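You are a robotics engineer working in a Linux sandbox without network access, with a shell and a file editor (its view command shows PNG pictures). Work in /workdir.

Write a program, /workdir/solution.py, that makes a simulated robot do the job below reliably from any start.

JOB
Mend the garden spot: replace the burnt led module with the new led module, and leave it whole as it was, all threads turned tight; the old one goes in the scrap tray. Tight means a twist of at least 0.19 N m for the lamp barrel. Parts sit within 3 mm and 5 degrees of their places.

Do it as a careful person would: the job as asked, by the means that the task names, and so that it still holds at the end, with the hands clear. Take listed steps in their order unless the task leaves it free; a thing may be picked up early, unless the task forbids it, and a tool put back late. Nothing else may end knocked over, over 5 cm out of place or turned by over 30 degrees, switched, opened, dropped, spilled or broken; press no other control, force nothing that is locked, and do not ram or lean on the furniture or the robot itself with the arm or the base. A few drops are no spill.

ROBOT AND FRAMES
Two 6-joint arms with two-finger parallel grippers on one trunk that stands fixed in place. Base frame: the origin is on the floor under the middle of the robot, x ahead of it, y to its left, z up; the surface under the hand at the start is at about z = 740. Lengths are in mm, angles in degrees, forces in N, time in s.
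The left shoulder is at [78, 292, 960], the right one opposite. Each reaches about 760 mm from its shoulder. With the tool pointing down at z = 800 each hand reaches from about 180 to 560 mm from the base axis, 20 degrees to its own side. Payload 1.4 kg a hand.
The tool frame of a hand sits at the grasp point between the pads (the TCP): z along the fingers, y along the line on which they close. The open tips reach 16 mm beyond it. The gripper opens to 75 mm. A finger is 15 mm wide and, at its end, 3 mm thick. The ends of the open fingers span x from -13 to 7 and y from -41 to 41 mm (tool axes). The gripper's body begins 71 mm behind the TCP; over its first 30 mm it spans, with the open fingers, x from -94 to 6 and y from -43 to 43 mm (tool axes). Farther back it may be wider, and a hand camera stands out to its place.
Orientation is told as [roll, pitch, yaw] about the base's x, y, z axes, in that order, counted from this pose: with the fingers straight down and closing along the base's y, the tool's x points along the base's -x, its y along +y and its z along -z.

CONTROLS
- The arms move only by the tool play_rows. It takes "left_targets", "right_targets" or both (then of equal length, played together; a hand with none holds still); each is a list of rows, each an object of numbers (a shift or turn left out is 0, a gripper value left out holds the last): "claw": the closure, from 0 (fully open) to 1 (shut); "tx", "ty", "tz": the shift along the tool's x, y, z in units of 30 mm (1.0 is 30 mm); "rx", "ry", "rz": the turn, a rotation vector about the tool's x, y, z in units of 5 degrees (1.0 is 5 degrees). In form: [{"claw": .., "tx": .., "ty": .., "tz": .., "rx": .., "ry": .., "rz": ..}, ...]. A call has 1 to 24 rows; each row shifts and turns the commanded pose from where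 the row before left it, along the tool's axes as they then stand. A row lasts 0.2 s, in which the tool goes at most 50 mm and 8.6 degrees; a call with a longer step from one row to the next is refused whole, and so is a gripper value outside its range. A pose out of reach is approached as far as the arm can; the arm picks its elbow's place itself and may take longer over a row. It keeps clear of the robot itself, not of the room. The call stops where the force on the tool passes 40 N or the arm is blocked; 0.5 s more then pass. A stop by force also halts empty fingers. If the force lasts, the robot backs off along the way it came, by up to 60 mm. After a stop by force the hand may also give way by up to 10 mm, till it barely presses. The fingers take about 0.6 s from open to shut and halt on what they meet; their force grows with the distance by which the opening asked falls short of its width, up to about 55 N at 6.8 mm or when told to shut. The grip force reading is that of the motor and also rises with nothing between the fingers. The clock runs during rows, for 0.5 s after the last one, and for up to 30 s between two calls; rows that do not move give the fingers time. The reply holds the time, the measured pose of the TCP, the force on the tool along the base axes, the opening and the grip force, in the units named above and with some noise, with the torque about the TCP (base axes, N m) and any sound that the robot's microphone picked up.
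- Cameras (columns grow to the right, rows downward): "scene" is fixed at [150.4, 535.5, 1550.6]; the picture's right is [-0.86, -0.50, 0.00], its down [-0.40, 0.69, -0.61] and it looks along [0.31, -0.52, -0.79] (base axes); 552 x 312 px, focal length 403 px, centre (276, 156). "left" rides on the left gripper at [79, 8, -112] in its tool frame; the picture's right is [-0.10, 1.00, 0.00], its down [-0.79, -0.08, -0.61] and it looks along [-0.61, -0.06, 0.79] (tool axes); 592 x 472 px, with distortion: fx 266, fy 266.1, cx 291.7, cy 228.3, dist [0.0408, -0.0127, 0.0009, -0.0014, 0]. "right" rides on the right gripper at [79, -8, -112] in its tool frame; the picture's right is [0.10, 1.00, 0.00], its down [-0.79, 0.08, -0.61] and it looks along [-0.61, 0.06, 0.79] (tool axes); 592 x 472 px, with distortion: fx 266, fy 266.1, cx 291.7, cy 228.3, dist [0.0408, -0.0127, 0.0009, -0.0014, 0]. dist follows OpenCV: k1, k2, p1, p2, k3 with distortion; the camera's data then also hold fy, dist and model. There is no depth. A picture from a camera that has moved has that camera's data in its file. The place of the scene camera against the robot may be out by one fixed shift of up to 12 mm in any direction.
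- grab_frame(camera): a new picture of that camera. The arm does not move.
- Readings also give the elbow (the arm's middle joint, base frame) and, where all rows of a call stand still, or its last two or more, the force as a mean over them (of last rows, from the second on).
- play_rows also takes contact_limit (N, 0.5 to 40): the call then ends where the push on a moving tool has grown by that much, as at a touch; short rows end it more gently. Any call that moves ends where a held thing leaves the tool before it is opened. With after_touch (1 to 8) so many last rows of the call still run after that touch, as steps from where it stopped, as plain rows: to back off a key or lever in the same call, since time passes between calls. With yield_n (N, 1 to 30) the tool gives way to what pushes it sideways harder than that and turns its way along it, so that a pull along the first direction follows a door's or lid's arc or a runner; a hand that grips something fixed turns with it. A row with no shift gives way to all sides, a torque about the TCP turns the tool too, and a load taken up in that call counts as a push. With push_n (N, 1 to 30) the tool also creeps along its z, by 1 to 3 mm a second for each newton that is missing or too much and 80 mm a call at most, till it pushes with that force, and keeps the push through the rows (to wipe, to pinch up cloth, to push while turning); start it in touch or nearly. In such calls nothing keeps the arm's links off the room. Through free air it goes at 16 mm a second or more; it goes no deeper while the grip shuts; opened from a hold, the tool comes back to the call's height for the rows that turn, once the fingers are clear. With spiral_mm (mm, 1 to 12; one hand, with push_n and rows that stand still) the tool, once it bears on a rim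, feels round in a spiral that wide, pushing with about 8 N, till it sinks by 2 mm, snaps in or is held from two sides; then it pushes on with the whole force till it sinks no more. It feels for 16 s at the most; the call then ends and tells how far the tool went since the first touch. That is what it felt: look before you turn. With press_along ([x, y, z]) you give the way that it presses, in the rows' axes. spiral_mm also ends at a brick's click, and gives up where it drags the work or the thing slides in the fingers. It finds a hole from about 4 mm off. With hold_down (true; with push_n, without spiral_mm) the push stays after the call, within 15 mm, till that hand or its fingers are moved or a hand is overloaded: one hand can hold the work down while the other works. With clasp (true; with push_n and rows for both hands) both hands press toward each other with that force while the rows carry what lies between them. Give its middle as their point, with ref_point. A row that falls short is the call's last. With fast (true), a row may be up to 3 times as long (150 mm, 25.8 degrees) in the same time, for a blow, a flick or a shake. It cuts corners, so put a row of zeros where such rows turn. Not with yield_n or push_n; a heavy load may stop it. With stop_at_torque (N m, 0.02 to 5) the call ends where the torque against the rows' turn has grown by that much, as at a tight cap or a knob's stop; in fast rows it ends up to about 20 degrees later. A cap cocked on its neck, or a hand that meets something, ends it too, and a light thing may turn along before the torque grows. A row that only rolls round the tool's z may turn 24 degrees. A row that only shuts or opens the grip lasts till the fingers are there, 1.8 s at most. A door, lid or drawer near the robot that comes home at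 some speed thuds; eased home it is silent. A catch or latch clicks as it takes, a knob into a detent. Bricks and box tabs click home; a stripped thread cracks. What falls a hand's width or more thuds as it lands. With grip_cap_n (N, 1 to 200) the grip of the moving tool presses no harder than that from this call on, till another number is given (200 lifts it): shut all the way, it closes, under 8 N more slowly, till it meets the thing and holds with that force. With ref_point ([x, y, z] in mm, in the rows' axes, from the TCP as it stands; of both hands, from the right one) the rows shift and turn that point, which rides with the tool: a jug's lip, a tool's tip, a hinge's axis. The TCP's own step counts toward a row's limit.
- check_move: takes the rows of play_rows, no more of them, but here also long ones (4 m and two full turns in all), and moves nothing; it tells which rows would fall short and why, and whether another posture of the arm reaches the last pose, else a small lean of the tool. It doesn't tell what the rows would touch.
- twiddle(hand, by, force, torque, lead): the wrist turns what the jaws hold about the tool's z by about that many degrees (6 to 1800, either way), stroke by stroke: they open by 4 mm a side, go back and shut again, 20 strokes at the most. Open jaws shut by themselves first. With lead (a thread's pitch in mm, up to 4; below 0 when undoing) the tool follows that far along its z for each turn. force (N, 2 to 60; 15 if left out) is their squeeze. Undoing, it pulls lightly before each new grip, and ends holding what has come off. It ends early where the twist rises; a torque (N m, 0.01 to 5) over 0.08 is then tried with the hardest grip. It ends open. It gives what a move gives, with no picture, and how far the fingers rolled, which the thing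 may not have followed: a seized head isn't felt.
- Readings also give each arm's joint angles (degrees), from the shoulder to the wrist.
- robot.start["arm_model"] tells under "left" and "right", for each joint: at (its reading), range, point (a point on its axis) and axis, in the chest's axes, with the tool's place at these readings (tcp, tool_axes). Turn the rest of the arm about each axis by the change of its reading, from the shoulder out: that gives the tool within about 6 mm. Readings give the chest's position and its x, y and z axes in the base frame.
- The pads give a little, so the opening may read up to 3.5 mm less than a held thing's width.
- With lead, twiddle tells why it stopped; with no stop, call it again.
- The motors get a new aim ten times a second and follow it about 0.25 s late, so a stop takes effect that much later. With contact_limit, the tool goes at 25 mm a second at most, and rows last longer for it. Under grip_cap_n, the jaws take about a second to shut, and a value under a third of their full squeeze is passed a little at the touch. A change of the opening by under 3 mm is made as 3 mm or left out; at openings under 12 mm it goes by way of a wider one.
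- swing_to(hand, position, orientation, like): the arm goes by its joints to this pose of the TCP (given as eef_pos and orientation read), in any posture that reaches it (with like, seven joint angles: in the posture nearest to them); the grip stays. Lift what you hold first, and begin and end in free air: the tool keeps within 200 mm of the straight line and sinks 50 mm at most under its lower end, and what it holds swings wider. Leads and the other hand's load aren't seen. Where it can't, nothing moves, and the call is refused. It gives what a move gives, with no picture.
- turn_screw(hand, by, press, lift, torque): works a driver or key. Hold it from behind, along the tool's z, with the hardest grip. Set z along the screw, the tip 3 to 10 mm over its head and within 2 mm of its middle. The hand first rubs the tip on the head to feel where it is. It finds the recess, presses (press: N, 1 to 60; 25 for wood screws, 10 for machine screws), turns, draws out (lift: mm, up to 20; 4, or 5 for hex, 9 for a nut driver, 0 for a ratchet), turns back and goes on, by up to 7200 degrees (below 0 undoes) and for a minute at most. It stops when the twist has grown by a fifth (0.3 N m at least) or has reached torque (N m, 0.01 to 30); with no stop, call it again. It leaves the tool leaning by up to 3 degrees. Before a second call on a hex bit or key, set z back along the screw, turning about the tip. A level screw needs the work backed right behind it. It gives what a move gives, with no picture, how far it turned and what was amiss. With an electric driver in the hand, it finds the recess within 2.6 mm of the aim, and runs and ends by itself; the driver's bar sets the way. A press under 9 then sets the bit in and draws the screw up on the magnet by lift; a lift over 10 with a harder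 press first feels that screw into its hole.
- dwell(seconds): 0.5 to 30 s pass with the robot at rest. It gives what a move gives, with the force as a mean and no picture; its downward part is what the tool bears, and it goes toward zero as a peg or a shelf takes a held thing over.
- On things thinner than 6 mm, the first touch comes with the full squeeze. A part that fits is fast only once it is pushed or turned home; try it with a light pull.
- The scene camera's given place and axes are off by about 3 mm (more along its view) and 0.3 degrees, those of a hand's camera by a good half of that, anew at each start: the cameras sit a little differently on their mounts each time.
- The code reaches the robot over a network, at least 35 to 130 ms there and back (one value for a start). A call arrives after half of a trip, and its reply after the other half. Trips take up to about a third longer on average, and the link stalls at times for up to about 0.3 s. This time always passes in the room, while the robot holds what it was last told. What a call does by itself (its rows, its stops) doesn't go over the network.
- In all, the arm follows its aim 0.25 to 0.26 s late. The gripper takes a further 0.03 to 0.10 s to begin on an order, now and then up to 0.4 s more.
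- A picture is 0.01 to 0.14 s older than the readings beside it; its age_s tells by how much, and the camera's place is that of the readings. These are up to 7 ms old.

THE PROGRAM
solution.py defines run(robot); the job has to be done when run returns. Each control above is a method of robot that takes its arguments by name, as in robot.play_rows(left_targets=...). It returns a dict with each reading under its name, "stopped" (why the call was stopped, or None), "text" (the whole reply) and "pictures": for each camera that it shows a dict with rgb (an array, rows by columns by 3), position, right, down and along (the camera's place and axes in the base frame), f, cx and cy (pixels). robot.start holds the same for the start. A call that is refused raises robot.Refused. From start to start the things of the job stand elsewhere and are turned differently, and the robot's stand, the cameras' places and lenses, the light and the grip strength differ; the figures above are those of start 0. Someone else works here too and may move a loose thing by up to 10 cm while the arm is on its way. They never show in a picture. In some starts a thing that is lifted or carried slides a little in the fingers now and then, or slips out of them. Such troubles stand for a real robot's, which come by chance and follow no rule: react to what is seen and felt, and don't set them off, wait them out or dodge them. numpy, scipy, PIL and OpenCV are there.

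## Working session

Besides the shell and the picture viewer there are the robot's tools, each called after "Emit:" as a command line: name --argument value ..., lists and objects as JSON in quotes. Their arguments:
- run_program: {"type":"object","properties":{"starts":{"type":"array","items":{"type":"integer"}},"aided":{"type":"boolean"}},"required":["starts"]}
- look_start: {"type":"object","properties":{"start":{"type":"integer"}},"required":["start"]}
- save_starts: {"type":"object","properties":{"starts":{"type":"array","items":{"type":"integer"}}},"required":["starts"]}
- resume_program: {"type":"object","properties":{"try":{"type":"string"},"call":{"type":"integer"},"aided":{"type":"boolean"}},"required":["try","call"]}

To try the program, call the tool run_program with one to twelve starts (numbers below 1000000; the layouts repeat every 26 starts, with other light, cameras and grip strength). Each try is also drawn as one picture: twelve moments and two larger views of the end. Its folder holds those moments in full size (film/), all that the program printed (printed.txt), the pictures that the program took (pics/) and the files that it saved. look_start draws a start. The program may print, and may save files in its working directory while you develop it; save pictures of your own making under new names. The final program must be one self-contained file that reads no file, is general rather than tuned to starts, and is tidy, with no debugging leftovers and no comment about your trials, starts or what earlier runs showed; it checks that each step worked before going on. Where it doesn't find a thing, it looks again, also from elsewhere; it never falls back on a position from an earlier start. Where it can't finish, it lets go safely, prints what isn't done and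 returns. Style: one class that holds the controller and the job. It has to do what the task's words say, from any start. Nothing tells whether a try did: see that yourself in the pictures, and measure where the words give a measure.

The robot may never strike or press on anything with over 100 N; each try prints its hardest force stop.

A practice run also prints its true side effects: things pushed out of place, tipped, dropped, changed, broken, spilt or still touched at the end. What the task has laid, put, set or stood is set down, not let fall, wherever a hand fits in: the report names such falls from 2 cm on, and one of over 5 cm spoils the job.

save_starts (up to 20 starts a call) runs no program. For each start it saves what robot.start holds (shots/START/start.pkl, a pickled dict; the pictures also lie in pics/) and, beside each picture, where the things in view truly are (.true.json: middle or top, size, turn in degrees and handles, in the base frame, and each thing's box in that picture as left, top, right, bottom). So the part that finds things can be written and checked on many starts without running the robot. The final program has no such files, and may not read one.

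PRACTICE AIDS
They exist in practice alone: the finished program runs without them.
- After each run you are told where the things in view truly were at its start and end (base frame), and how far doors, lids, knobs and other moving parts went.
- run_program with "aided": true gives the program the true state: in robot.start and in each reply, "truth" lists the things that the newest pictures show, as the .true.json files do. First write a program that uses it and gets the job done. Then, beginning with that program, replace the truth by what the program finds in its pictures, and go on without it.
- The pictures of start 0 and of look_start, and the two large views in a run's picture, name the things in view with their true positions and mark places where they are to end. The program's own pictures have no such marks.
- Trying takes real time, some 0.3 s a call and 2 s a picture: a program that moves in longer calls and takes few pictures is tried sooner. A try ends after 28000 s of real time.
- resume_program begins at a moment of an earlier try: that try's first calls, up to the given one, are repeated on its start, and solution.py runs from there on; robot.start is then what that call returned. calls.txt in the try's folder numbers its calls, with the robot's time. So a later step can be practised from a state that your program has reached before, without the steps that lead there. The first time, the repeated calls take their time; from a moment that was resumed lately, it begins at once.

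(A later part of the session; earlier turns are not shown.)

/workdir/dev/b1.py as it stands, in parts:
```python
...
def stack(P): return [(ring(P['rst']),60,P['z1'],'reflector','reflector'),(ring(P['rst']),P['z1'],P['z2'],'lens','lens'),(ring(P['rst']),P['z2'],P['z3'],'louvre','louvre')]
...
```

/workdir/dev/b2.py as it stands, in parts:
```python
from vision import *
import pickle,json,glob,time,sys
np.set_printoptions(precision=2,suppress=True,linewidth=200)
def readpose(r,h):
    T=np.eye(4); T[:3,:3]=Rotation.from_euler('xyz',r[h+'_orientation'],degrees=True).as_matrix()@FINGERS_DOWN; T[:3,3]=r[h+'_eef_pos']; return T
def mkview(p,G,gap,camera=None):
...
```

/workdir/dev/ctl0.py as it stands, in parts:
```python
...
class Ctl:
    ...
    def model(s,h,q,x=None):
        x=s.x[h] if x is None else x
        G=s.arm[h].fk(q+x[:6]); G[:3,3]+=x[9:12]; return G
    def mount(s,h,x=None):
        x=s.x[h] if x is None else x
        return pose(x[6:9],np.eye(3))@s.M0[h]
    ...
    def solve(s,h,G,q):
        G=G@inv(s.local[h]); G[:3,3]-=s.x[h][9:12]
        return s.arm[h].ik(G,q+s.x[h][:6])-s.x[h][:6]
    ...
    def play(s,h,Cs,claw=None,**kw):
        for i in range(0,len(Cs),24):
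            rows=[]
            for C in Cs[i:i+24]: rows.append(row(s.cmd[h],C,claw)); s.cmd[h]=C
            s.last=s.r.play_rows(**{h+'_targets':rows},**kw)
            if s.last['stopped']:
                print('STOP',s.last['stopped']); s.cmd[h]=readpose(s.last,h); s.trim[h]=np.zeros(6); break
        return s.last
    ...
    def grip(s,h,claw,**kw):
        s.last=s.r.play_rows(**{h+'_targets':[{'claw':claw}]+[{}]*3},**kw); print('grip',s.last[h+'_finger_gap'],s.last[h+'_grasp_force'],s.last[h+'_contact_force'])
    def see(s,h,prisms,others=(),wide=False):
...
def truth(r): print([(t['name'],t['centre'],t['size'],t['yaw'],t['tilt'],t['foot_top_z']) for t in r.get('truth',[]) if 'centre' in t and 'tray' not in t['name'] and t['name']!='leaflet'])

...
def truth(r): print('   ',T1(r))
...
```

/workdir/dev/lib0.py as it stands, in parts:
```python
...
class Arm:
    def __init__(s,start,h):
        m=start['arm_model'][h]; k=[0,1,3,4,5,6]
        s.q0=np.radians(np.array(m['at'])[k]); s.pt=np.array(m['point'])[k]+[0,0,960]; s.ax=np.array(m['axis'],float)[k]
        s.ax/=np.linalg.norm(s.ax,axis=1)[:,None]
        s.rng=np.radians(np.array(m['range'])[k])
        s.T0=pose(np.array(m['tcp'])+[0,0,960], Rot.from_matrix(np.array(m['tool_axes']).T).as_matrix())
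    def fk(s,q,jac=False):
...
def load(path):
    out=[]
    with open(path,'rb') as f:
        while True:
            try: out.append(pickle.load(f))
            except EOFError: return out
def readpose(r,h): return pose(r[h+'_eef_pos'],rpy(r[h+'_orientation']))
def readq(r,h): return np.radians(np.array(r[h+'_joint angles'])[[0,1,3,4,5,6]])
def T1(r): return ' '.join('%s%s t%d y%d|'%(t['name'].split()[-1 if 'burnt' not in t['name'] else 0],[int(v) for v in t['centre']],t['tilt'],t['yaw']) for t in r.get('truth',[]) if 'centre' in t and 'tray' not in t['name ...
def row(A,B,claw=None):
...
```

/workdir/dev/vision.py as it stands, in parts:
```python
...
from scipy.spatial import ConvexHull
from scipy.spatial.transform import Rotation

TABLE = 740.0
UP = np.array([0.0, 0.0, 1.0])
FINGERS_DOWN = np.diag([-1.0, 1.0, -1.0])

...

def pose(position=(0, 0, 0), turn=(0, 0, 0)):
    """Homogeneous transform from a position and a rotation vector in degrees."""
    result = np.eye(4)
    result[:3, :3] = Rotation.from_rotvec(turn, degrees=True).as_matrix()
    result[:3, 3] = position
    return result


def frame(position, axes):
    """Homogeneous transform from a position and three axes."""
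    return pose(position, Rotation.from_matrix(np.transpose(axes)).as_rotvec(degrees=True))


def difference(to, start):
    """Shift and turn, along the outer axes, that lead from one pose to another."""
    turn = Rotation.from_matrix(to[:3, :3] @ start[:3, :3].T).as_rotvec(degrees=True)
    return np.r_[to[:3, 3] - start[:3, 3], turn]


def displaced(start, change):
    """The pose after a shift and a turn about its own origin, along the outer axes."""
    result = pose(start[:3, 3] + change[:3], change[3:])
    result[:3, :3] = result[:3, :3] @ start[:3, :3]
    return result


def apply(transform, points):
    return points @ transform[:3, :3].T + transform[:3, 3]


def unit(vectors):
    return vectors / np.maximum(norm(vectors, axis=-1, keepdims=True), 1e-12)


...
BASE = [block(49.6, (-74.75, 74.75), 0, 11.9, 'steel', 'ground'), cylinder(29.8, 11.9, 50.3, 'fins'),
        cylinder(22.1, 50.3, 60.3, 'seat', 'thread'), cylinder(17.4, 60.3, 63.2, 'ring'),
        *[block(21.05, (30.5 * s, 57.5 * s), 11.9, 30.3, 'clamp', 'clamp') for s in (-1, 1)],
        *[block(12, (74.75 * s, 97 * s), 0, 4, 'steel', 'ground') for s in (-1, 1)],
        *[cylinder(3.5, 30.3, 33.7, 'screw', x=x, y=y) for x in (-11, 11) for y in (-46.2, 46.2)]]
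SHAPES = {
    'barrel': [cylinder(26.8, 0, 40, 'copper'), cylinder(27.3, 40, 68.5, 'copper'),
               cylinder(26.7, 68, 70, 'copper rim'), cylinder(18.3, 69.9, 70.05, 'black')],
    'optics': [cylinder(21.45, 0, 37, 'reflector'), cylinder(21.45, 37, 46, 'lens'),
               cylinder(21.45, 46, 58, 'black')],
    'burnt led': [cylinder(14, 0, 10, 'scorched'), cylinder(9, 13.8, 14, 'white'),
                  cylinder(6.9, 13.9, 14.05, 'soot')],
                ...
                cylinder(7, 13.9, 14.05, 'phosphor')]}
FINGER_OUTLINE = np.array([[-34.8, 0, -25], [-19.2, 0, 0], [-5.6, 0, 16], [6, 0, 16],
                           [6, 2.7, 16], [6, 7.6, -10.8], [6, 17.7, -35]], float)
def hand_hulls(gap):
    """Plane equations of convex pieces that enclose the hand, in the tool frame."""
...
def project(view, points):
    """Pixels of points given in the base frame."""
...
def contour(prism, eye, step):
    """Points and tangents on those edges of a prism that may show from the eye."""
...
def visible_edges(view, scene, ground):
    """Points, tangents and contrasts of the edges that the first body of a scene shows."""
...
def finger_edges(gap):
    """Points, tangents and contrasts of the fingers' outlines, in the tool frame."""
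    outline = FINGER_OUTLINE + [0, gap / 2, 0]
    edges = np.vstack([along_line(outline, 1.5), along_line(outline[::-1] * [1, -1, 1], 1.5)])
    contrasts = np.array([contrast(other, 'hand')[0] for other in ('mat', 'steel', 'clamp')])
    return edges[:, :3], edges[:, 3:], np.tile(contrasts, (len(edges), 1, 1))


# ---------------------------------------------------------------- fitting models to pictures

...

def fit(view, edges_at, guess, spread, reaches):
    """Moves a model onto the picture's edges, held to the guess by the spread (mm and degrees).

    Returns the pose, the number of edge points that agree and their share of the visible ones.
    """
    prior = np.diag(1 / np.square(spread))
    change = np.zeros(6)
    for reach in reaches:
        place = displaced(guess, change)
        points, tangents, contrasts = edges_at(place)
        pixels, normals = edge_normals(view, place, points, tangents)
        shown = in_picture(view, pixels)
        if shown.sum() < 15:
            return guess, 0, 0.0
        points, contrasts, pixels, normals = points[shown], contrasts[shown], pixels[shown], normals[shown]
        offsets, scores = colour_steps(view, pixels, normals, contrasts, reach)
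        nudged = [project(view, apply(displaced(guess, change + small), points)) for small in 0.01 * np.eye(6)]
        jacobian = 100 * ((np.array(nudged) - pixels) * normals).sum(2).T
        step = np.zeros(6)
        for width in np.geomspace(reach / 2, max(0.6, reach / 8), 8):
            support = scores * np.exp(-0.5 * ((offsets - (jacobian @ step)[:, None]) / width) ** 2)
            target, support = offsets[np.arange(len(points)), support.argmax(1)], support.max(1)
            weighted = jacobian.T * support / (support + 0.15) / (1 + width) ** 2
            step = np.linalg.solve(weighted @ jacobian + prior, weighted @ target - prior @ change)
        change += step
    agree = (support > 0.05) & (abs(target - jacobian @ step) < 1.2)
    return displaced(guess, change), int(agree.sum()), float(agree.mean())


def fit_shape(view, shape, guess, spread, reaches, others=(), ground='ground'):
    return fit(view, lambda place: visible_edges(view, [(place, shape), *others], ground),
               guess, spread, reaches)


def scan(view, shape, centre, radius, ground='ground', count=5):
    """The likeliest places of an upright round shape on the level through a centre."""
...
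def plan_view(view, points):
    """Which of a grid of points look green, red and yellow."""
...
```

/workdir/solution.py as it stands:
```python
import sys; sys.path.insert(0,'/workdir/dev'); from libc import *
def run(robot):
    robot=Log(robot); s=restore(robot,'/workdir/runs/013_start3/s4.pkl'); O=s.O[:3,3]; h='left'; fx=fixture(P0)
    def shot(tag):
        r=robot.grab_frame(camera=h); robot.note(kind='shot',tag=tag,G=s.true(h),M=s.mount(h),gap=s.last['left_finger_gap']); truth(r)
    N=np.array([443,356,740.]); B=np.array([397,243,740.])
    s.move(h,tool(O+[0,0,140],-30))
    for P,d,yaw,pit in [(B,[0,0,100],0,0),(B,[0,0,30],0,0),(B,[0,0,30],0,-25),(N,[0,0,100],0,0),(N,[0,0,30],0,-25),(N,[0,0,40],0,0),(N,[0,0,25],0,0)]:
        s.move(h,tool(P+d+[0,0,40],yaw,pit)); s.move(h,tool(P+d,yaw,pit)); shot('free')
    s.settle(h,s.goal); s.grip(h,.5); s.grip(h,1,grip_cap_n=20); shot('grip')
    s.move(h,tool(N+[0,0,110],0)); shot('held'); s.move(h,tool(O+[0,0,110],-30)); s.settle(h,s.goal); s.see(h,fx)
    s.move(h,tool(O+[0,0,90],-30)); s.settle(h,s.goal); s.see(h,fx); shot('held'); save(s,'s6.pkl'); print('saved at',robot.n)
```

```bash
cd /workdir/dev; python - <<'E'
s=open('vision.py').read()
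s=s.replace("from scipy.spatial.transform import Rotation\n","")
s=s.replace("Rotation.from_rotvec(turn, degrees=True).as_matrix()","cv2.Rodrigues(np.radians(turn))[0]")
s=s.replace("""def frame(position, axes):""",'''def turn_of(matrix):
    return np.degrees(cv2.Rodrigues(np.array(matrix, float))[0].ravel())


def frame(position, axes):''')
s=s.replace("Rotation.from_matrix(np.transpose(axes)).as_rotvec(degrees=True)","turn_of(np.transpose(axes))")
s=s.replace("""    turn = Rotation.from_matrix(to[:3, :3] @ start[:3, :3].T).as_rotvec(degrees=True)
    return np.r_[to[:3, 3] - start[:3, 3], turn]""","""    return np.r_[to[:3, 3] - start[:3, 3], turn_of(to[:3, :3] @ start[:3, :3].T)]""")
s=s.replace('''def displaced(start, change):
    """The pose after a shift and a turn about its own origin, along the outer axes."""
    result = pose(start[:3, 3] + change[:3], change[3:])
    result[:3, :3] = result[:3, :3] @ start[:3, :3]
    return result
''','''def displaced(start, change, pivot=None):
    """The pose after a shift and a turn about a pivot (else its origin), along the outer axes."""
    pivot = start[:3, 3] if pivot is None else pivot
    return pose(pivot + change[:3], change[3:]) @ pose(-pivot) @ start


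def raised(start, by):
    return pose(by * UP) @ start


def turned(start, degrees, pivot):
    return displaced(start, np.array([0, 0, 0, 0, 0, degrees]), pivot)
''')
s=s.replace("FINGERS_DOWN = np.diag([-1.0, 1.0, -1.0])","FINGERS_DOWN = np.diag([-1.0, 1.0, -1.0, 1.0])")
s=s.replace("def fit(view, edges_at, guess, spread, reaches):","def fit(view, edges_at, guess, spread, reaches, pivot=None):")
s=s.replace("place = displaced(guess, change)\n","place = displaced(guess, change, pivot)\n")
s=s.replace("""        nudged = [project(view, apply(displaced(guess, change + small), points)) for small in 0.01 * np.eye(6)]""","""        nudged = [project(view, apply(displaced(guess, change + small, pivot), points))
                  for small in 0.01 * np.eye(6)]""")
s=s.replace("return displaced(guess, change), int","return displaced(guess, change, pivot), int")
s=s.replace("""others=(), ground='ground'):
    return fit(view, lambda place: visible_edges(view, [(place, shape), *others], ground),
               guess, spread, reaches)""","""others=(), ground='ground', pivot=None):
    return fit(view, lambda place: visible_edges(view, [(place, shape), *others], ground),
               guess, spread, reaches, pivot)""")
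open('vision.py','w').write(s)
s=open('b2.py').read()
s=s.replace("import pickle","from scipy.spatial.transform import Rotation\nimport pickle").replace("@FINGERS_DOWN;","@FINGERS_DOWN[:3,:3];")
open('b2.py','w').write(s)
E
cat > control.py <<'E'


# ---------------------------------------------------------------- arm kinematics

JOINTS = [0, 1, 3, 4, 5, 6]
FINGERTIP = 16.0
OPEN = 75.0


def arm_chain(model, chest):
    """Axes, points, ranges and tool pose of an arm at its listed angles, in the base frame."""
    chain = {key: np.array(model[key], float)[JOINTS] for key in ('at', 'range', 'point', 'axis')}
    return dict(chain, point=apply(chest, chain['point']), axis=unit(chain['axis']) @ chest[:3, :3].T,
                tool=chest @ frame(model['tcp'], model['tool_axes']))


def forward(chain, angles):
    """The tool's pose at these joint angles, and its Jacobian."""
    moved, axes, points = np.eye(4), [], []
    for axis, point, angle in zip(chain['axis'], chain['point'], angles - chain['at']):
        axes.append(moved[:3, :3] @ axis)
        points.append(apply(moved, point))
        moved = moved @ pose(point, axis * angle) @ pose(-point)
    tool = moved @ chain['tool']
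    return tool, np.hstack([np.radians(np.cross(axes, tool[:3, 3] - points)), axes]).T


def inverse(chain, goal, angles):
    """Joint angles near the given ones that bring the tool to a pose, or closest to it."""
    for _ in range(40):
        tool, jacobian = forward(chain, angles)
        step = np.linalg.solve(jacobian.T @ jacobian + 1e-3 * np.eye(6), jacobian.T @ difference(goal, tool))
        angles = angles + step / max(1, abs(step).max() / 15)
        if abs(step).max() < 1e-4:
            break
    return angles


def oriented(position, roll, pitch, yaw):
    """A tool pose from a position and an orientation as the robot tells them."""
    return pose(position, [0, 0, yaw]) @ pose(turn=[0, pitch, 0]) @ pose(turn=[roll, 0, 0]) @ FINGERS_DOWN


def fingertips_at(point, heading, lean):
    """The tool pose with the fingertips at a point, leaning outward about the closing line."""
    return oriented(point, 0, -lean, heading) @ pose([-lean / 8, 0, -FINGERTIP])


def line(start, end, step):
    change = difference(end, start)
    count = int(max(norm(change[:3]) / step, norm(change[3:]) / 6)) + 1
    return [displaced(start, change * (k + 1) / count) for k in range(count)]


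def rim_points(scene):
    """Points on the upper rims of everything in a scene."""
    return np.vstack([apply(place, contour((section, high, high), np.full(3, 1e3), 10)[:, :3])
                      for place, shape in scene for section, _, high, _, _ in shape])


# ---------------------------------------------------------------- the job

SEAT = 60.0
THREAD_END, THREAD_START, PITCH = 52.0, 56.0, 1.5
PARTS = {
    'barrel': dict(width=54, height=70, grip_at=34, squeeze=30),
    'optics': dict(width=43, height=58, grip_at=12, squeeze=25),
    'burnt led': dict(width=28, height=14, grip_at=6, squeeze=25),
    'new led': dict(width=28, height=14, grip_at=5.5, squeeze=25)}
REST = {'left': (270, 330, 980), 'right': (270, -330, 980)}
CELL = 4
GRID = np.stack(np.meshgrid(np.arange(140, 760, CELL), np.arange(-560, 580, CELL), [TABLE], indexing='ij'),
                -1)[:, :, 0]


class LampMender:
    """Controls both arms and does the job."""

    def __init__(self, robot):
        start = robot.start
        chest = frame(start['chest position'], start['chest axes'])
        self.robot, self.reading = robot, start
        self.chain = {hand: arm_chain(start['arm_model'][hand], chest) for hand in REST}
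        self.command = {hand: self.read_pose(hand) for hand in REST}
        self.trim = {hand: np.zeros(6) for hand in REST}
        self.errors = {hand: np.zeros(9) for hand in REST}
        self.leftover = {hand: np.eye(4) for hand in REST}
        self.sightings = {hand: [] for hand in REST}
        self.mount = {}
        for hand in REST:
            picture = start['pictures'][hand]
            camera = frame(picture['position'], [picture[key] for key in ('right', 'down', 'along')])
            self.mount[hand] = inv(self.read_pose(hand)) @ camera
        self.lamp = None
        self.places = {}
        self.held = {}
        self.free = np.zeros(GRID.shape[:2], bool)

    # ------------------------------------------------------------ where the hands are

    def read_pose(self, hand):
        return oriented(self.reading[hand + '_eef_pos'], *self.reading[hand + '_orientation'])

    def angles(self, hand):
        rough = np.array(self.reading[hand + '_joint angles'])[JOINTS]
        return inverse(self.chain[hand], self.read_pose(hand), rough)

    def gap(self, hand):
        return self.reading[hand + '_finger_gap']

    def modelled(self, hand, angles, errors):
        """The true tool pose, given the errors of six joints and of the arm's place."""
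        return pose(errors[6:]) @ forward(self.chain[hand], angles + errors[:6])[0]

    def tool(self, hand):
        return self.modelled(hand, self.angles(hand), self.errors[hand]) @ self.leftover[hand]

    def angles_for(self, hand, goal, near):
        errors = self.errors[hand]
        goal = pose(-errors[6:]) @ goal @ inv(self.leftover[hand])
        return inverse(self.chain[hand], goal, near + errors[:6]) - errors[:6]

    def learn(self, hand, tool):
        """Refits the arm's errors to all tool poses that the camera has measured."""
        angles = self.angles(hand)
        self.sightings[hand].append((angles, tool))

        def misfit(errors):
            misses = [difference(self.modelled(hand, read, errors), seen) / np.repeat([0.6, 0.2], 3)
                      for read, seen in self.sightings[hand]]
            return np.concatenate([errors / [4, 1, 1, 4, 3, 4, 30, 30, 10], *misses])

        self.errors[hand] = least_squares(misfit, self.errors[hand], method='lm', xtol=1e-4).x
        self.leftover[hand] = inv(self.modelled(hand, angles, self.errors[hand])) @ tool

    def bearing(self, hand, point):
        """The heading from the arm's first joint to a point."""
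        away = point[:2] - self.chain[hand]['point'][0, :2]
        return np.degrees(np.arctan2(away[1], away[0]))

    def reaches(self, hand, goals):
        """Whether the arm reaches these poses in turn, with some room at every joint's ends."""
        chain = self.chain[hand]
        low, high = chain['range'].T + [[4, 4, 25, 5, 5, 6], [-4, -4, -8, -4, -5, -6]]
        angles = chain['at']
        for goal in goals:
            angles = self.angles_for(hand, goal, angles)
            got = self.modelled(hand, angles, self.errors[hand]) @ self.leftover[hand]
            if norm(difference(got, goal)) > 0.1 or (angles < low).any() or (angles > high).any():
                return False
        return True

    def scene(self, without=None):
        """The lamp base and the parts, each with its pose."""
        places = dict(self.places, **{name: self.tool(hand) @ hold for hand, (name, hold) in self.held.items()})
        return [(self.lamp, BASE)] + [(place, SHAPES[name]) for name, place in places.items() if name != without]

    def clearance(self, goal, gap, obstacles):
        """How far the hand, at a pose, stays from the nearest of some points."""
        points = apply(inv(goal), obstacles)
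        return min((points @ planes[:, :3].T + planes[:, 3]).max(1).min()
                   for planes in hand_hulls(gap) + [CAMERA_HULL])

    # ------------------------------------------------------------ moving

    def play(self, hand, rows, **options):
        """Plays rows; tells whether they ran to their end."""
        self.reading = self.robot.play_rows(**{hand + '_targets': rows}, **options)
        if self.reading['stopped']:
            self.command[hand], self.trim[hand] = self.read_pose(hand), np.zeros(6)
        return not self.reading['stopped']

    def follow(self, hand, goals, **options):
        """Takes the tool through true poses; tells whether it got to the last one unstopped."""
        angles, rows = self.angles(hand), []
        for goal in goals:
            angles = self.angles_for(hand, goal, angles)
            aim = forward(self.chain[hand], angles + self.trim[hand])[0]
            change = difference(inv(self.command[hand]) @ aim, np.eye(4))
            for step in line(self.command[hand], aim, 45) if norm(change / np.repeat([49, 8.5], 3)) > 1 else [aim]:
                change = difference(inv(self.command[hand]) @ step, np.eye(4)) / np.repeat([30, 5], 3)
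                rows.append(dict(zip(('tx', 'ty', 'tz', 'rx', 'ry', 'rz'), change.tolist())))
                self.command[hand] = step
        return all(self.play(hand, rows[k:k + 24], **options) for k in range(0, len(rows), 24))

    def move(self, hand, *goals, step=20, **options):
        corners = [self.tool(hand), *goals]
        return self.follow(hand, [p for a, b in zip(corners, goals) for p in line(a, b, step)], **options)

    def settle(self, hand, goal, within=1.0, tries=6):
        """Trims the command until the soft joints bring the tool close enough to a pose."""
        for _ in range(tries):
            miss = difference(self.tool(hand), goal)
            if max(norm(miss[:3]), norm(miss[3:])) < within:
                break
            angles = self.angles(hand)
            self.trim[hand] = np.clip(self.trim[hand] + 0.45 * (self.angles_for(hand, goal, angles) - angles), -3, 3)
            self.follow(hand, [goal])

    def travel(self, hand, goal):
        """Goes to a pose over all things near the way, and no higher than that takes."""
        start = self.tool(hand)
        name, hold = self.held.get(hand, (None, pose([0, 0, FINGERTIP])))
        obstacles = rim_points(self.scene(without=name))
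        way = np.array([(p @ hold)[:3, 3] for p in line(start, goal, 15)])
        near = norm(obstacles[:, None, :2] - way[:, :2], axis=2).min(1) < 75
        height = max([TABLE + 30, *obstacles[near, 2]]) + 12
        ends = [raised(end, max(0, height - (end @ hold)[2, 3])) for end in (start, goal)]
        return self.move(hand, *ends, goal)

    def set_gap(self, hand, gap):
        self.play(hand, [{'claw': 1 - gap / OPEN}])

    def squeeze(self, hand, name):
        """Shuts the fingers; tells whether they hold something as wide as the part."""
        self.play(hand, [{'claw': 1.0}, {}], grip_cap_n=PARTS[name]['squeeze'])
        return self.grips(hand, name)

    def grips(self, hand, name):
        return -4 < self.gap(hand) - PARTS[name]['width'] < 1.5

    def rest(self, hand):
        goal = fingertips_at(REST[hand], 0, 15)
        start = self.tool(hand)
        self.move(hand, raised(start, max(0, TABLE + 160 - start[2, 3])), goal, step=35)

    # ------------------------------------------------------------ seeing

    def snapshot(self, hand):
        picture = self.robot.grab_frame(camera=hand)['pictures'][hand]
        return self.posed(hand, dict(picture, rgb=picture['rgb'].astype(np.float32)))

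    def posed(self, hand, view):
        """The view with the camera and the hand placed by what is known now."""
        tool = self.tool(hand)
        return dict(view, camera=tool @ self.mount[hand],
                    hulls=[planes @ inv(tool) for planes in hand_hulls(self.gap(hand))])

    def adopt(self, hand, seen_lamp):
        """Corrects the arm's model so that the lamp is seen where it stands."""
        self.learn(hand, self.lamp @ inv(seen_lamp) @ self.tool(hand))

    def look(self, hand, doubt=1):
        """A new view; if it shows enough of the lamp base, the arm's model is corrected by it."""
        view = self.snapshot(hand)
        tool = self.tool(hand)[:3, 3]
        seen, count, share = fit_shape(view, BASE, self.lamp, doubt * np.repeat([6, 2], 3), (10 * doubt, 5, 3),
                                       self.scene()[1:], pivot=tool)
        view['located'] = count > 80 and share > 0.6 and norm(tool - self.lamp[:3, 3]) < 320
        if view['located']:
            self.adopt(hand, seen)
        return self.posed(hand, view)

    def calibrate_mount(self, hand, view):
        """Places the camera on the hand by the outlines of the fingers."""
        view = dict(view, camera=self.mount[hand])
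        fingers, _, share = fit(view, lambda _: finger_edges(self.gap(hand)), np.eye(4),
                                np.repeat([4, 0.01], 3), (20, 10, 5, 3, 3))
        if share > 0.65:
            self.mount[hand] = inv(fingers) @ self.mount[hand]
        return share > 0.65

    def spot_lamp(self, view):
        """Searches a view for the lamp with its barrel on."""
        best = None, 80, 0
        for place in scan(view, SHAPES['barrel'], np.array([430, 20, TABLE + THREAD_END]), 300):
            barrel, _, share = fit_shape(view, SHAPES['barrel'], pose(place), [15, 15, 15, 4, 4, 1], (8, 4, 3))
            for yaw in range(-80, 90, 20) if share > 0.5 else ():
                found = fit_shape(view, WHOLE_LAMP, barrel @ pose([0, 0, -THREAD_END], [0, 0, yaw]),
                                  [15, 15, 15, 4, 4, 15], (16, 8, 4, 3))
                if found[1] > best[1] and found[2] > 0.7:
                    best = found
        return best[0]

    def find_lamp(self, hand):
        """Looks for the lamp from one place after another and ties the hand to it."""
        side = 1 if hand == 'left' else -1
        mounted = False
        for x, y, heading in [(280, 140, 20), (270, 60, 30), (330, 200, 45), (230, 120, 0), (350, 100, 10)]:
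            self.move(hand, fingertips_at([x, side * y, 985], -side * heading, 5), step=35)
            view = self.snapshot(hand)
            mounted = mounted or self.calibrate_mount(hand, view)
            seen = self.spot_lamp(self.posed(hand, view))
            if seen is not None and mounted:
                if self.lamp is None:
                    self.lamp = pose([*seen[:2, 3], TABLE], [0, 0, turn_of(seen[:3, :3])[2]])
                    self.places['barrel'] = raised(self.lamp, THREAD_END)
                self.adopt(hand, min([seen, seen @ pose(turn=[0, 0, 180])], key=lambda p: -p[:3, 0] @ self.lamp[:3, 0]))
                return
        raise RuntimeError('the lamp was not found')

    def calibrate_arm(self, hand):
        """Looks at the lamp in several postures, to learn the errors of the joints."""
        centre = self.lamp[:3, 3]
        bearing = self.bearing(hand, centre)
        back = -apply(pose(turn=[0, 0, bearing]), np.array([1.0, 0, 0]))
        for away, height, swing, least in [(90, 190, 0, 10), (50, 160, 40, 0), (50, 160, -40, 0), (25, 145, 0, 20)]:
            goals = (fingertips_at(centre + away * back + height * UP, bearing + swing, lean)
                     for lean in range(least, 41, 5))
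            goal = next((goal for goal in goals if self.reaches(hand, [goal])), None)
            if goal is not None:
                self.move(hand, goal, step=30)
                self.note_free_table(self.look(hand, doubt=2))
        if len(self.sightings[hand]) < 3:
            raise RuntimeError('the lamp was lost from sight')

    def note_free_table(self, view):
        colours = plan_view(view, GRID)
        self.free = (self.free | colours['green']) & ~(plan_view(view, GRID + 10 * UP)['yellow'] & False)

    def measure(self, view, name, guess, spread, reaches=(10, 5, 3)):
        """The pose of a part near a guess, or None if the view doesn't show it there."""
        ground = 'floor' if 'led' in name else 'ground'
        place, count, share = fit_shape(view, SHAPES[name], guess, [*spread, 0.01], reaches,
                                        self.scene(without=name), ground)
        return place if count >= 25 and share > 0.6 else None

    def search(self, view, name, around, radius):
        """The pose of a part that stands near a place, or None."""
        spread = [10, 10, 2, 1, 1]
        place = self.measure(view, name, pose(around), spread)
        ground = 'floor' if 'led' in name else 'ground'
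        for centre in scan(view, SHAPES[name], around, radius, ground) if place is None else ():
            place = self.measure(view, name, pose(centre), spread, (6, 4, 3))
            if place is not None:
                break
        return place

    def viewpoint(self, hand, point, height, swing=0):
        """A pose from which the camera sees a point below the fingertips."""
        heading = self.bearing(hand, point) + swing
        goals = [fingertips_at(point + apply(pose(turn=[0, 0, heading]), np.array([-away, 0, height])), heading, lean)
                 for lean in (0, 10, 20, 30) for away in [15 + height * np.tan(np.radians(lean)) / 2]]
        return next((goal for goal in goals if self.reaches(hand, [goal])), None)

    def locate(self, hand, name, around):
        """Looks for a part near a place, from several sides if need be."""
        for height, swing, shift in [(110, 0, 0), (190, 0, 0), (190, 35, 0), (190, -35, 0), (190, 0, 100), (190, 0, -100)]:
            goal = self.viewpoint(hand, around + [0, shift, 0], height, swing)
            if goal is not None:
                self.travel(hand, goal)
                place = self.search(self.look(hand), name, around, 200)
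                if place is not None:
                    self.places[name] = place
                    return
        raise RuntimeError(f'the {name} was not found')

    # ------------------------------------------------------------ handling parts

    def grasps(self, hand, name, point, least_lean=0):
        """Tool poses that grip a part standing at a point, the most upright ones first."""
        tips = point + PARTS[name]['grip_at'] * UP
        bearing = self.bearing(hand, point)
        return [(lean, fingertips_at(tips, bearing + swing, lean))
                for lean in range(least_lean, 41, 5) for swing in (0, 25, -25, 50, -50, 80, -80)]

    def choose_grasp(self, hand, name, point, lift, least_lean=0):
        """The first grasp that is in reach, also when lifted, and keeps the hand off other things."""
        obstacles = rim_points(self.scene(without=name))
        obstacles = obstacles[norm(obstacles[:, :2] - point[:2], axis=1) > 32]
        for lean, goal in self.grasps(hand, name, point, least_lean):
            if self.clearance(goal, self.opening(name), obstacles) > 10 and self.reaches(hand, [goal, raised(goal, lift)]):
                return lean, goal
        return None, None

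    @staticmethod
    def opening(name):
        return min(OPEN, PARTS[name]['width'] + 22)

    def lean_at_lamp(self, hand, name, lift):
        lean, _ = self.choose_grasp(hand, name, self.lamp[:3, 3] + SEAT * UP, lift)
        if lean is None:
            raise RuntimeError('the lamp is out of reach')
        return lean

    def pick(self, hand, name, lift, least_lean=0):
        """Grips a part where it stands; tells whether the hand holds it."""
        point = self.places[name][:3, 3]
        _, goal = self.choose_grasp(hand, name, point, lift, least_lean)
        if goal is None:
            raise RuntimeError(f'the {name} is out of reach')
        self.set_gap(hand, self.opening(name))
        self.travel(hand, raised(goal, PARTS[name]['height'] - PARTS[name]['grip_at'] + 15))
        for stage in range(5):
            place = self.measure(self.look(hand), name, self.places[name], [5, 5, 1.5, 1, 1])
            if place is None:
                return False
            self.places[name] = place
            aim = pose(place[:3, 3] - point) @ goal
            if stage and norm(difference(self.tool(hand), aim)[:3]) < 1.3:
                break
            if not stage:
                self.settle(hand, raised(aim, self.tool(hand)[2, 3] - aim[2, 3]), 2.5, 3)
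                self.move(hand, aim, step=5, contact_limit=12)
            self.settle(hand, aim, 0.8)
        if not self.squeeze(hand, name):
            self.set_gap(hand, self.opening(name))
            return False
        hold = inv(self.tool(hand)) @ self.places.pop(name)
        hold[1, 3] = 0
        self.held[hand] = name, hold
        return True

    def see_held(self, hand):
        """Measures anew how the held part sits in the fingers; its pose, or None if it is gone."""
        name, hold = self.held[hand]
        if not self.grips(hand, name):
            return None
        view = self.look(hand)
        tool = self.tool(hand)
        place = self.measure(view, name, tool @ hold, [3, 3, 1.5, 2, 2])
        if place is not None:
            self.held[hand] = name, inv(tool) @ place
        return place

    def carrying(self, hand, point, heading):
        """The tool pose, at a heading, that holds the part upright with its foot at a point."""
        upright = self.tool(hand) @ self.held[hand][1]
        tool = displaced(self.tool(hand), np.r_[0, 0, 0, np.degrees(np.cross(upright[:3, 2], UP))], upright[:3, 3])
        closing = tool[:3, 1]
        tool = turned(tool, heading - np.degrees(np.arctan2(-closing[0], closing[1])), upright[:3, 3])
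        return pose(point - upright[:3, 3]) @ tool

    def release(self, hand):
        """Opens the fingers and draws them up, clear of the part."""
        name, hold = self.held.pop(hand)
        self.places[name] = self.tool(hand) @ hold
        self.set_gap(hand, self.opening(name))
        self.move(hand, raised(self.tool(hand), PARTS[name]['height'] - PARTS[name]['grip_at'] + 20), step=10)

    def parking_spot(self, hand, name, lean):
        """A free place on the table near the lamp, and a heading for setting a part down there."""
        room = cv2.distanceTransform(self.free.astype(np.uint8), cv2.DIST_L2, 5) * CELL
        spots = GRID[::3, ::3][room[::3, ::3] > PARTS[name]['width'] / 2 + 22]
        for other, place in self.places.items():
            spots = spots[norm(spots - place[:3, 3], axis=1) > (130 if 'led' in other else 100)]
        obstacles = rim_points(self.scene(without=name))
        for spot in spots[np.argsort(norm(spots - self.lamp[:3, 3] - [-40, 40, 0], axis=1))]:
            for heading in self.bearing(hand, spot) + np.array([0, 30, -30]):
                goal = fingertips_at(spot + PARTS[name]['grip_at'] * UP, heading, lean)
                if self.clearance(goal, OPEN, obstacles) > 22 and self.reaches(hand, [goal, raised(goal, 135)]):
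                    return spot, heading
        raise RuntimeError(f'there is no room to put the {name}')

    def set_down(self, hand, point, heading):
        """Stands the held part on a level surface; tells whether it got there in the fingers."""
        self.travel(hand, self.carrying(hand, point + 15 * UP, heading))
        if self.see_held(hand) is None:
            return False
        goal = self.carrying(hand, point, heading)
        self.settle(hand, raised(goal, 12), 1.5, 3)
        self.move(hand, raised(goal, -4), step=3, contact_limit=8)
        self.release(hand)
        return True
E
python - <<'E'
s=open('/workdir/dev/vision.py').read()
s=s.replace("""FINGER_OUTLINE =""","""WHOLE_LAMP = BASE + [(section, low + 52, high + 52, *looks) for section, low, high, *looks in SHAPES['barrel']]
CAMERA_HULL = ConvexHull([(x, y, z) for x in (0, 105) for y in (-32, 32) for z in (-150, -88)]).equations
FINGER_OUTLINE =""")
open('/workdir/dev/vision.py','w').write(s)
E
cat > harness.py <<'E'


# ================= dev harness
import pickle, time, sys
np.set_printoptions(precision=2, suppress=True, linewidth=220)
class Log:
    def __init__(s, robot):
        s.r=robot; s.start=robot.start; s.Refused=robot.Refused; s.f=open('log.pkl','wb'); s.n=0; s.truth={}; s.tline=''
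        pickle.dump(('start',{},robot.start),s.f); s.eat(robot.start)
    def eat(s,r):
        for t in r.get('truth') or []:
            if 'centre' in t: s.truth[t['name']]=t
    def __getattr__(s,name):
        def call(**kw):
            r=getattr(s.r,name)(**kw); s.n+=1
            pickle.dump((name,kw,r),s.f); s.f.flush()
            old=dict(s.truth); s.eat(r)
            ch=[t for k,t in s.truth.items() if k in old and (old[k]['centre']!=t['centre'] or old[k]['tilt']!=t['tilt'])]
            if ch: print('      truth',' '.join('%s%s t%d y%d|'%(t['name'].split()[-1 if 'burnt' not in t['name'] and 'tray' not in t['name'] else 0],[int(v) for v in t['centre']],t['tilt'],t['yaw']) for t in ch))
            if name!='grab_frame':
                x=[l for l in r['text'].split('\n') if l and not l.startswith(('left','right','chest','clock','truth'))]
                if x or r['stopped']: print('      #%d'%s.n,name,x,r['stopped'])
            return r
        return call
    def note(s,**kw):
        pickle.dump(('note',kw,{}),s.f); s.f.flush()
def brief(v):
    if isinstance(v,np.ndarray) and v.shape==(4,4): return '%s/%.1f'%(v[:3,3].round(1),np.degrees(np.arccos(min(1,abs(v[2,2])))))
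    if isinstance(v,dict): return '{}'
    if isinstance(v,(tuple,list)): return '('+','.join(map(brief,v))+')'
    if isinstance(v,float): return '%.2f'%v
    return str(v)
def trace(name,before=False):
    f=getattr(LampMender,name,None)
    if f is None: return
    def g(self,*a,**k):
        if before: print('> %s %s t=%.0f #%d'%(name,brief(a),self.reading['clock'],self.robot.n))
        r=f(self,*a,**k)
        if not before or r is not None: print('   %s %s -> %s'%(name,brief(a),brief(r)))
        return r
    setattr(LampMender,name,g)
_fit_shape=fit_shape; LASTFIT=[None]
def fit_shape(view,shape,guess,*a,**k):
    r=_fit_shape(view,shape,guess,*a,**k); LASTFIT[0]=(r[1],round(r[2],2),difference(r[0],guess)); return r
_look=LampMender.look
def look(self,hand,*a,**k):
    t0=self.tool(hand); v=_look(self,hand,*a,**k); t=self.tool(hand)
    print('   look #%d %s %s %s %s at %s surprise %s F %s gap %.1f'%(self.robot.n,hand,LASTFIT[0][0],LASTFIT[0][1],'' if v['located'] else 'NOT LOCATED',brief(pose(-self.lamp[:3,3])@t),difference(t,t0).round(1),self.reading[hand+'_contact_force'],self.gap(hand)))
    self.robot.note(kind='look',hand=hand,camera=v['camera'],tool=t,gap=self.gap(hand),lamp=self.lamp,places=dict(self.places),held=dict(self.held),located=v['located'],angles=self.angles(hand),truth=dict(self.robot.truth)); return v
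LampMender.look=look
_measure=LampMender.measure
def measure(self,view,name,guess,*a,**k):
    r=_measure(self,view,name,guess,*a,**k); print('   measure',name,None if r is None else brief(pose(-self.lamp[:3,3])@r),LASTFIT[0][0],LASTFIT[0][1],LASTFIT[0][2].round(1)); return r
LampMender.measure=measure
_settle=LampMender.settle
def settle(self,hand,goal,*a,**k):
    n=self.robot.n; _settle(self,hand,goal,*a,**k); print('   settle',self.robot.n-n,difference(self.tool(hand),goal).round(1))
LampMender.settle=settle
for n in ('pick','set_down','locate','release','find_lamp','calibrate_arm','unscrew','screw_on','seat','park','transfer','discard'): trace(n,True)
for n in ('squeeze','parking_spot','choose_grasp','calibrate_mount','find_tray'): trace(n)
def save(m,name): pickle.dump({k:v for k,v in m.__dict__.items() if k not in('robot','reading')},open(name,'wb')); print('SAVED',name,'at',m.robot.n)
def restore(robot,name):
    m=LampMender.__new__(LampMender); m.__dict__.update(pickle.load(open(name,'rb'))); m.robot=robot; m.reading=robot.start; return m
def report(m,h,tag=''):
    r=m.reading; print('   ',tag,'t=%.0f'%r['clock'],brief(pose(-m.lamp[:3,3])@m.tool(h)),'yaw %.1f'%np.degrees(np.arctan2(-m.tool(h)[0,1],m.tool(h)[1,1])),'F',r[h+'_contact_force'],'T',r[h+'_torque'],r[h+'_finger_gap'],r[h+'_grasp_force'])
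E
cat > mk.sh <<'E'
#!/bin/bash
cd /workdir/dev; cat vision.py control.py harness.py $1 > ../solution.py; python -m pyflakes ../solution.py 2>/dev/null | grep -v redefinition; python -c "import ast;ast.parse(open('../solution.py').read())"
E
chmod +x mk.sh
cat > x1.py <<'E'
def run(robot):
    robot=Log(robot); m=LampMender(robot); h='left'
    m.rest('right'); m.find_lamp('right'); m.calibrate_arm('right'); m.rest('right')
    m.find_lamp(h); m.calibrate_arm(h); print(m.errors, m.lamp, m.mount)
    m.locate(h,'new led',np.array([400,300,744.]))
    cv2.imwrite('free.png',m.free[::-1,::-1].astype(np.uint8)*255)
    O=m.lamp[:3,3]; lean=m.lean_at_lamp(h,'barrel',80); b=m.bearing(h,O)
    for half,ln in [(hf,l) for l in range(0,41,5) for hf in (80,60,45)]:
        G=fingertips_at(O+[0,0,86],b,ln)
        if m.reaches(h,[turned(G,a,O) for a in (0,-half,0,half)]): break
    print('stroke',half,ln,'lift lean',lean)
    m.travel(h,raised(G,50)); m.look(h); m.move(h,G); m.look(h); a=0; total=0
    while total<1100:
        Gz=raised(G,min(4,total/360*1.5))
        m.follow(h,[turned(Gz,x,O) for x in np.linspace(a,-half,22)[1:]]); m.settle(h,turned(Gz,-half,O),1.5,3); m.squeeze(h,'barrel')
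        m.follow(h,[turned(Gz,x,O) for x in np.linspace(-half,half,25)[1:]]); a=half; total+=2*half; report(m,h); m.set_gap(h,75)
    m.follow(h,[turned(Gz,x,O) for x in np.linspace(a,0,12)[1:]]); m.places['barrel']=raised(m.lamp,56)
    save(m,'c0.pkl')
    spot,hd=m.parking_spot(h,'barrel',lean); m.pick(h,'barrel',80,lean); m.places['optics']=raised(m.lamp,60)
    m.move(h,raised(m.tool(h),75),step=4,contact_limit=10); m.set_down(h,spot,hd)
    lean=m.lean_at_lamp(h,'optics',30); spot,hd=m.parking_spot(h,'optics',lean); m.pick(h,'optics',30,lean); m.places['burnt led']=raised(m.lamp,60)
    m.move(h,raised(m.tool(h),25),step=4); m.set_down(h,spot,hd); m.rest(h)
    save(m,'c1.pkl'); h='right'
    m.pick(h,'burnt led',20); m.move(h,raised(m.tool(h),15),step=4)
    t=np.array(robot.truth['scrap tray']['centre']); t[2]=744; m.set_down(h,t,m.bearing(h,t)); m.rest(h); h='left'
    save(m,'c2.pkl')
    lean=m.lean_at_lamp(h,'new led',20); m.locate(h,'new led',m.places['new led'][:3,3]); m.pick(h,'new led',80,lean)
    m.travel(h,m.carrying(h,O+[0,0,70],b)); m.see_held(h); save(m,'c3.pkl')
E
./mk.sh x1.py
```

```text
(no output)
```

Emit:
run_program --starts '[17]' --aided true

```text
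start 17: the program crashed; ended at 223 s after 106 calls; force stops 0; side effects: none; picture: runs/015_start17/film.png
truly, at the start (base frame, mm): led module middle [488.0, 329.0, 751.0], turned -110.0 degrees; honeycomb louvre middle [510.0, 43.0, 852.0], turned -90.0 degrees; lamp barrel middle [510.0, 43.0, 827.0], turned -90.0 degrees; scrap tray top [519.0, -259.0, 744.0], turned -58.0 degrees; scrap tray middle [519.0, -259.0, 754.0], turned -58.0 degrees; spares tray middle [488.0, 329.0, 747.0], turned -110.0 degrees
truly, at the end (base frame, mm): led module middle [488.0, 329.0, 751.0], turned -110.0 degrees; beam reflector middle [509.0, 43.0, 819.0], turned -87.0 degrees; daylight lens middle [509.0, 44.0, 842.0], turned -89.0 degrees; honeycomb louvre middle [509.0, 44.0, 852.0], turned -88.0 degrees; lamp barrel middle [406.0, 88.0, 775.0], turned 17.0 degrees; scrap tray top [519.0, -259.0, 744.0], turned -58.0 degrees; leaflet middle [756.0, -19.0, 873.0], turned -89.0 degrees; spares tray middle [488.0, 329.0, 747.0], turned -110.0 degrees; scrap tray middle [519.0, -259.0, 754.0], turned -58.0 degrees
eeze (left,barrel) -> True
   pick (left,barrel,80,20) -> True
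      truth louvre[510, 42, 852] t0 y-87|
      #94 play_rows ["stopped in row 4 (left hand): the force on the tool changed by as much as was asked; the commanded pose now lies on the row's line, as far along as the tool got"] stopped in row 4 (left hand): the force on the tool changed by as much as was asked; the commanded pose now lies on the row's line, as far along as the tool got
> set_down (left,[404.  88. 740.],-31.64) t=206 #94
      truth louvre[509, 44, 852] t0 y-88| barrel[402, 90, 790] t0 y17|
      truth barrel[403, 89, 790] t0 y17|
   look #96 left 75 0.94 NOT LOCATED at [-109.8   46.3   63.4]/19.3 surprise [0. 0. 0. 0. 0. 0.] F [0.3, 0.8, -0.4] gap 53.3
   measure barrel [-107.8   45.    13.7]/0.6 149 0.87 [ 0.4 -0.1  0.1 -0.1 -0.5 -0. ]
      truth barrel[405, 89, 785] t0 y17|
      truth barrel[405, 88, 786] t0 y17|
   settle 3 [ 0.2 -0.1 -1.7  0.1 -0.1  0.1]
      truth barrel[406, 88, 775] t0 y17|
> release (left) t=214 #100
   set_down (left,[404.  88. 740.],-31.64) -> True
   choose_grasp (left,optics,[508.34  45.23 800.  ],30) -> (15,[506.3  46.4 827.9]/15.0)
   parking_spot (left,optics,15) -> ([464. 184. 740.],-46.01)
> pick (left,optics,30,15) t=217 #102
   choose_grasp (left,optics,[508.34  45.23 800.  ],30,15) -> (15,[506.3  46.4 827.9]/15.0)
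      truth lens[509, 44, 842] t0 y-89|
   look #105 left 50 0.16 NOT LOCATED at [  1.   -0.2 147.3]/15.8 surprise [0. 0. 0. 0. 0. 0.] F [2.3, -1.8, -1.1] gap 65.0
   measure optics None 28 0.2 [-0.2  2.2 -0.1  0.3 -0.1  0. ]
   pick (left,optics,30,15) -> False
> set_down (left,[464. 184. 740.],-46.01) t=223 #106
Traceback (most recent call last):
  File "solution.py", line 885, in run
    m.move(h,raised(m.tool(h),25),step=4); m.set_down(h,spot,hd); m.rest(h)
                                           ~~~~~~~~~~^^^^^^^^^^^
  File "solution.py", line 836, in g
    r=f(self,*a,**k)
  File "solution.py", line 791, in set_down
    self.travel(hand, self.carrying(hand, point + 15 * UP, heading))
                      ~~~~~~~~~~~~~^^^^^^^^^^^^^^^^^^^^^^^^^^^^^^^^
  File "solution.py", line 762, in carrying
    upright = self.tool(hand) @ self.held[hand][1]
                                ~~~~~~~~~^^^^^^
KeyError: 'left'
```

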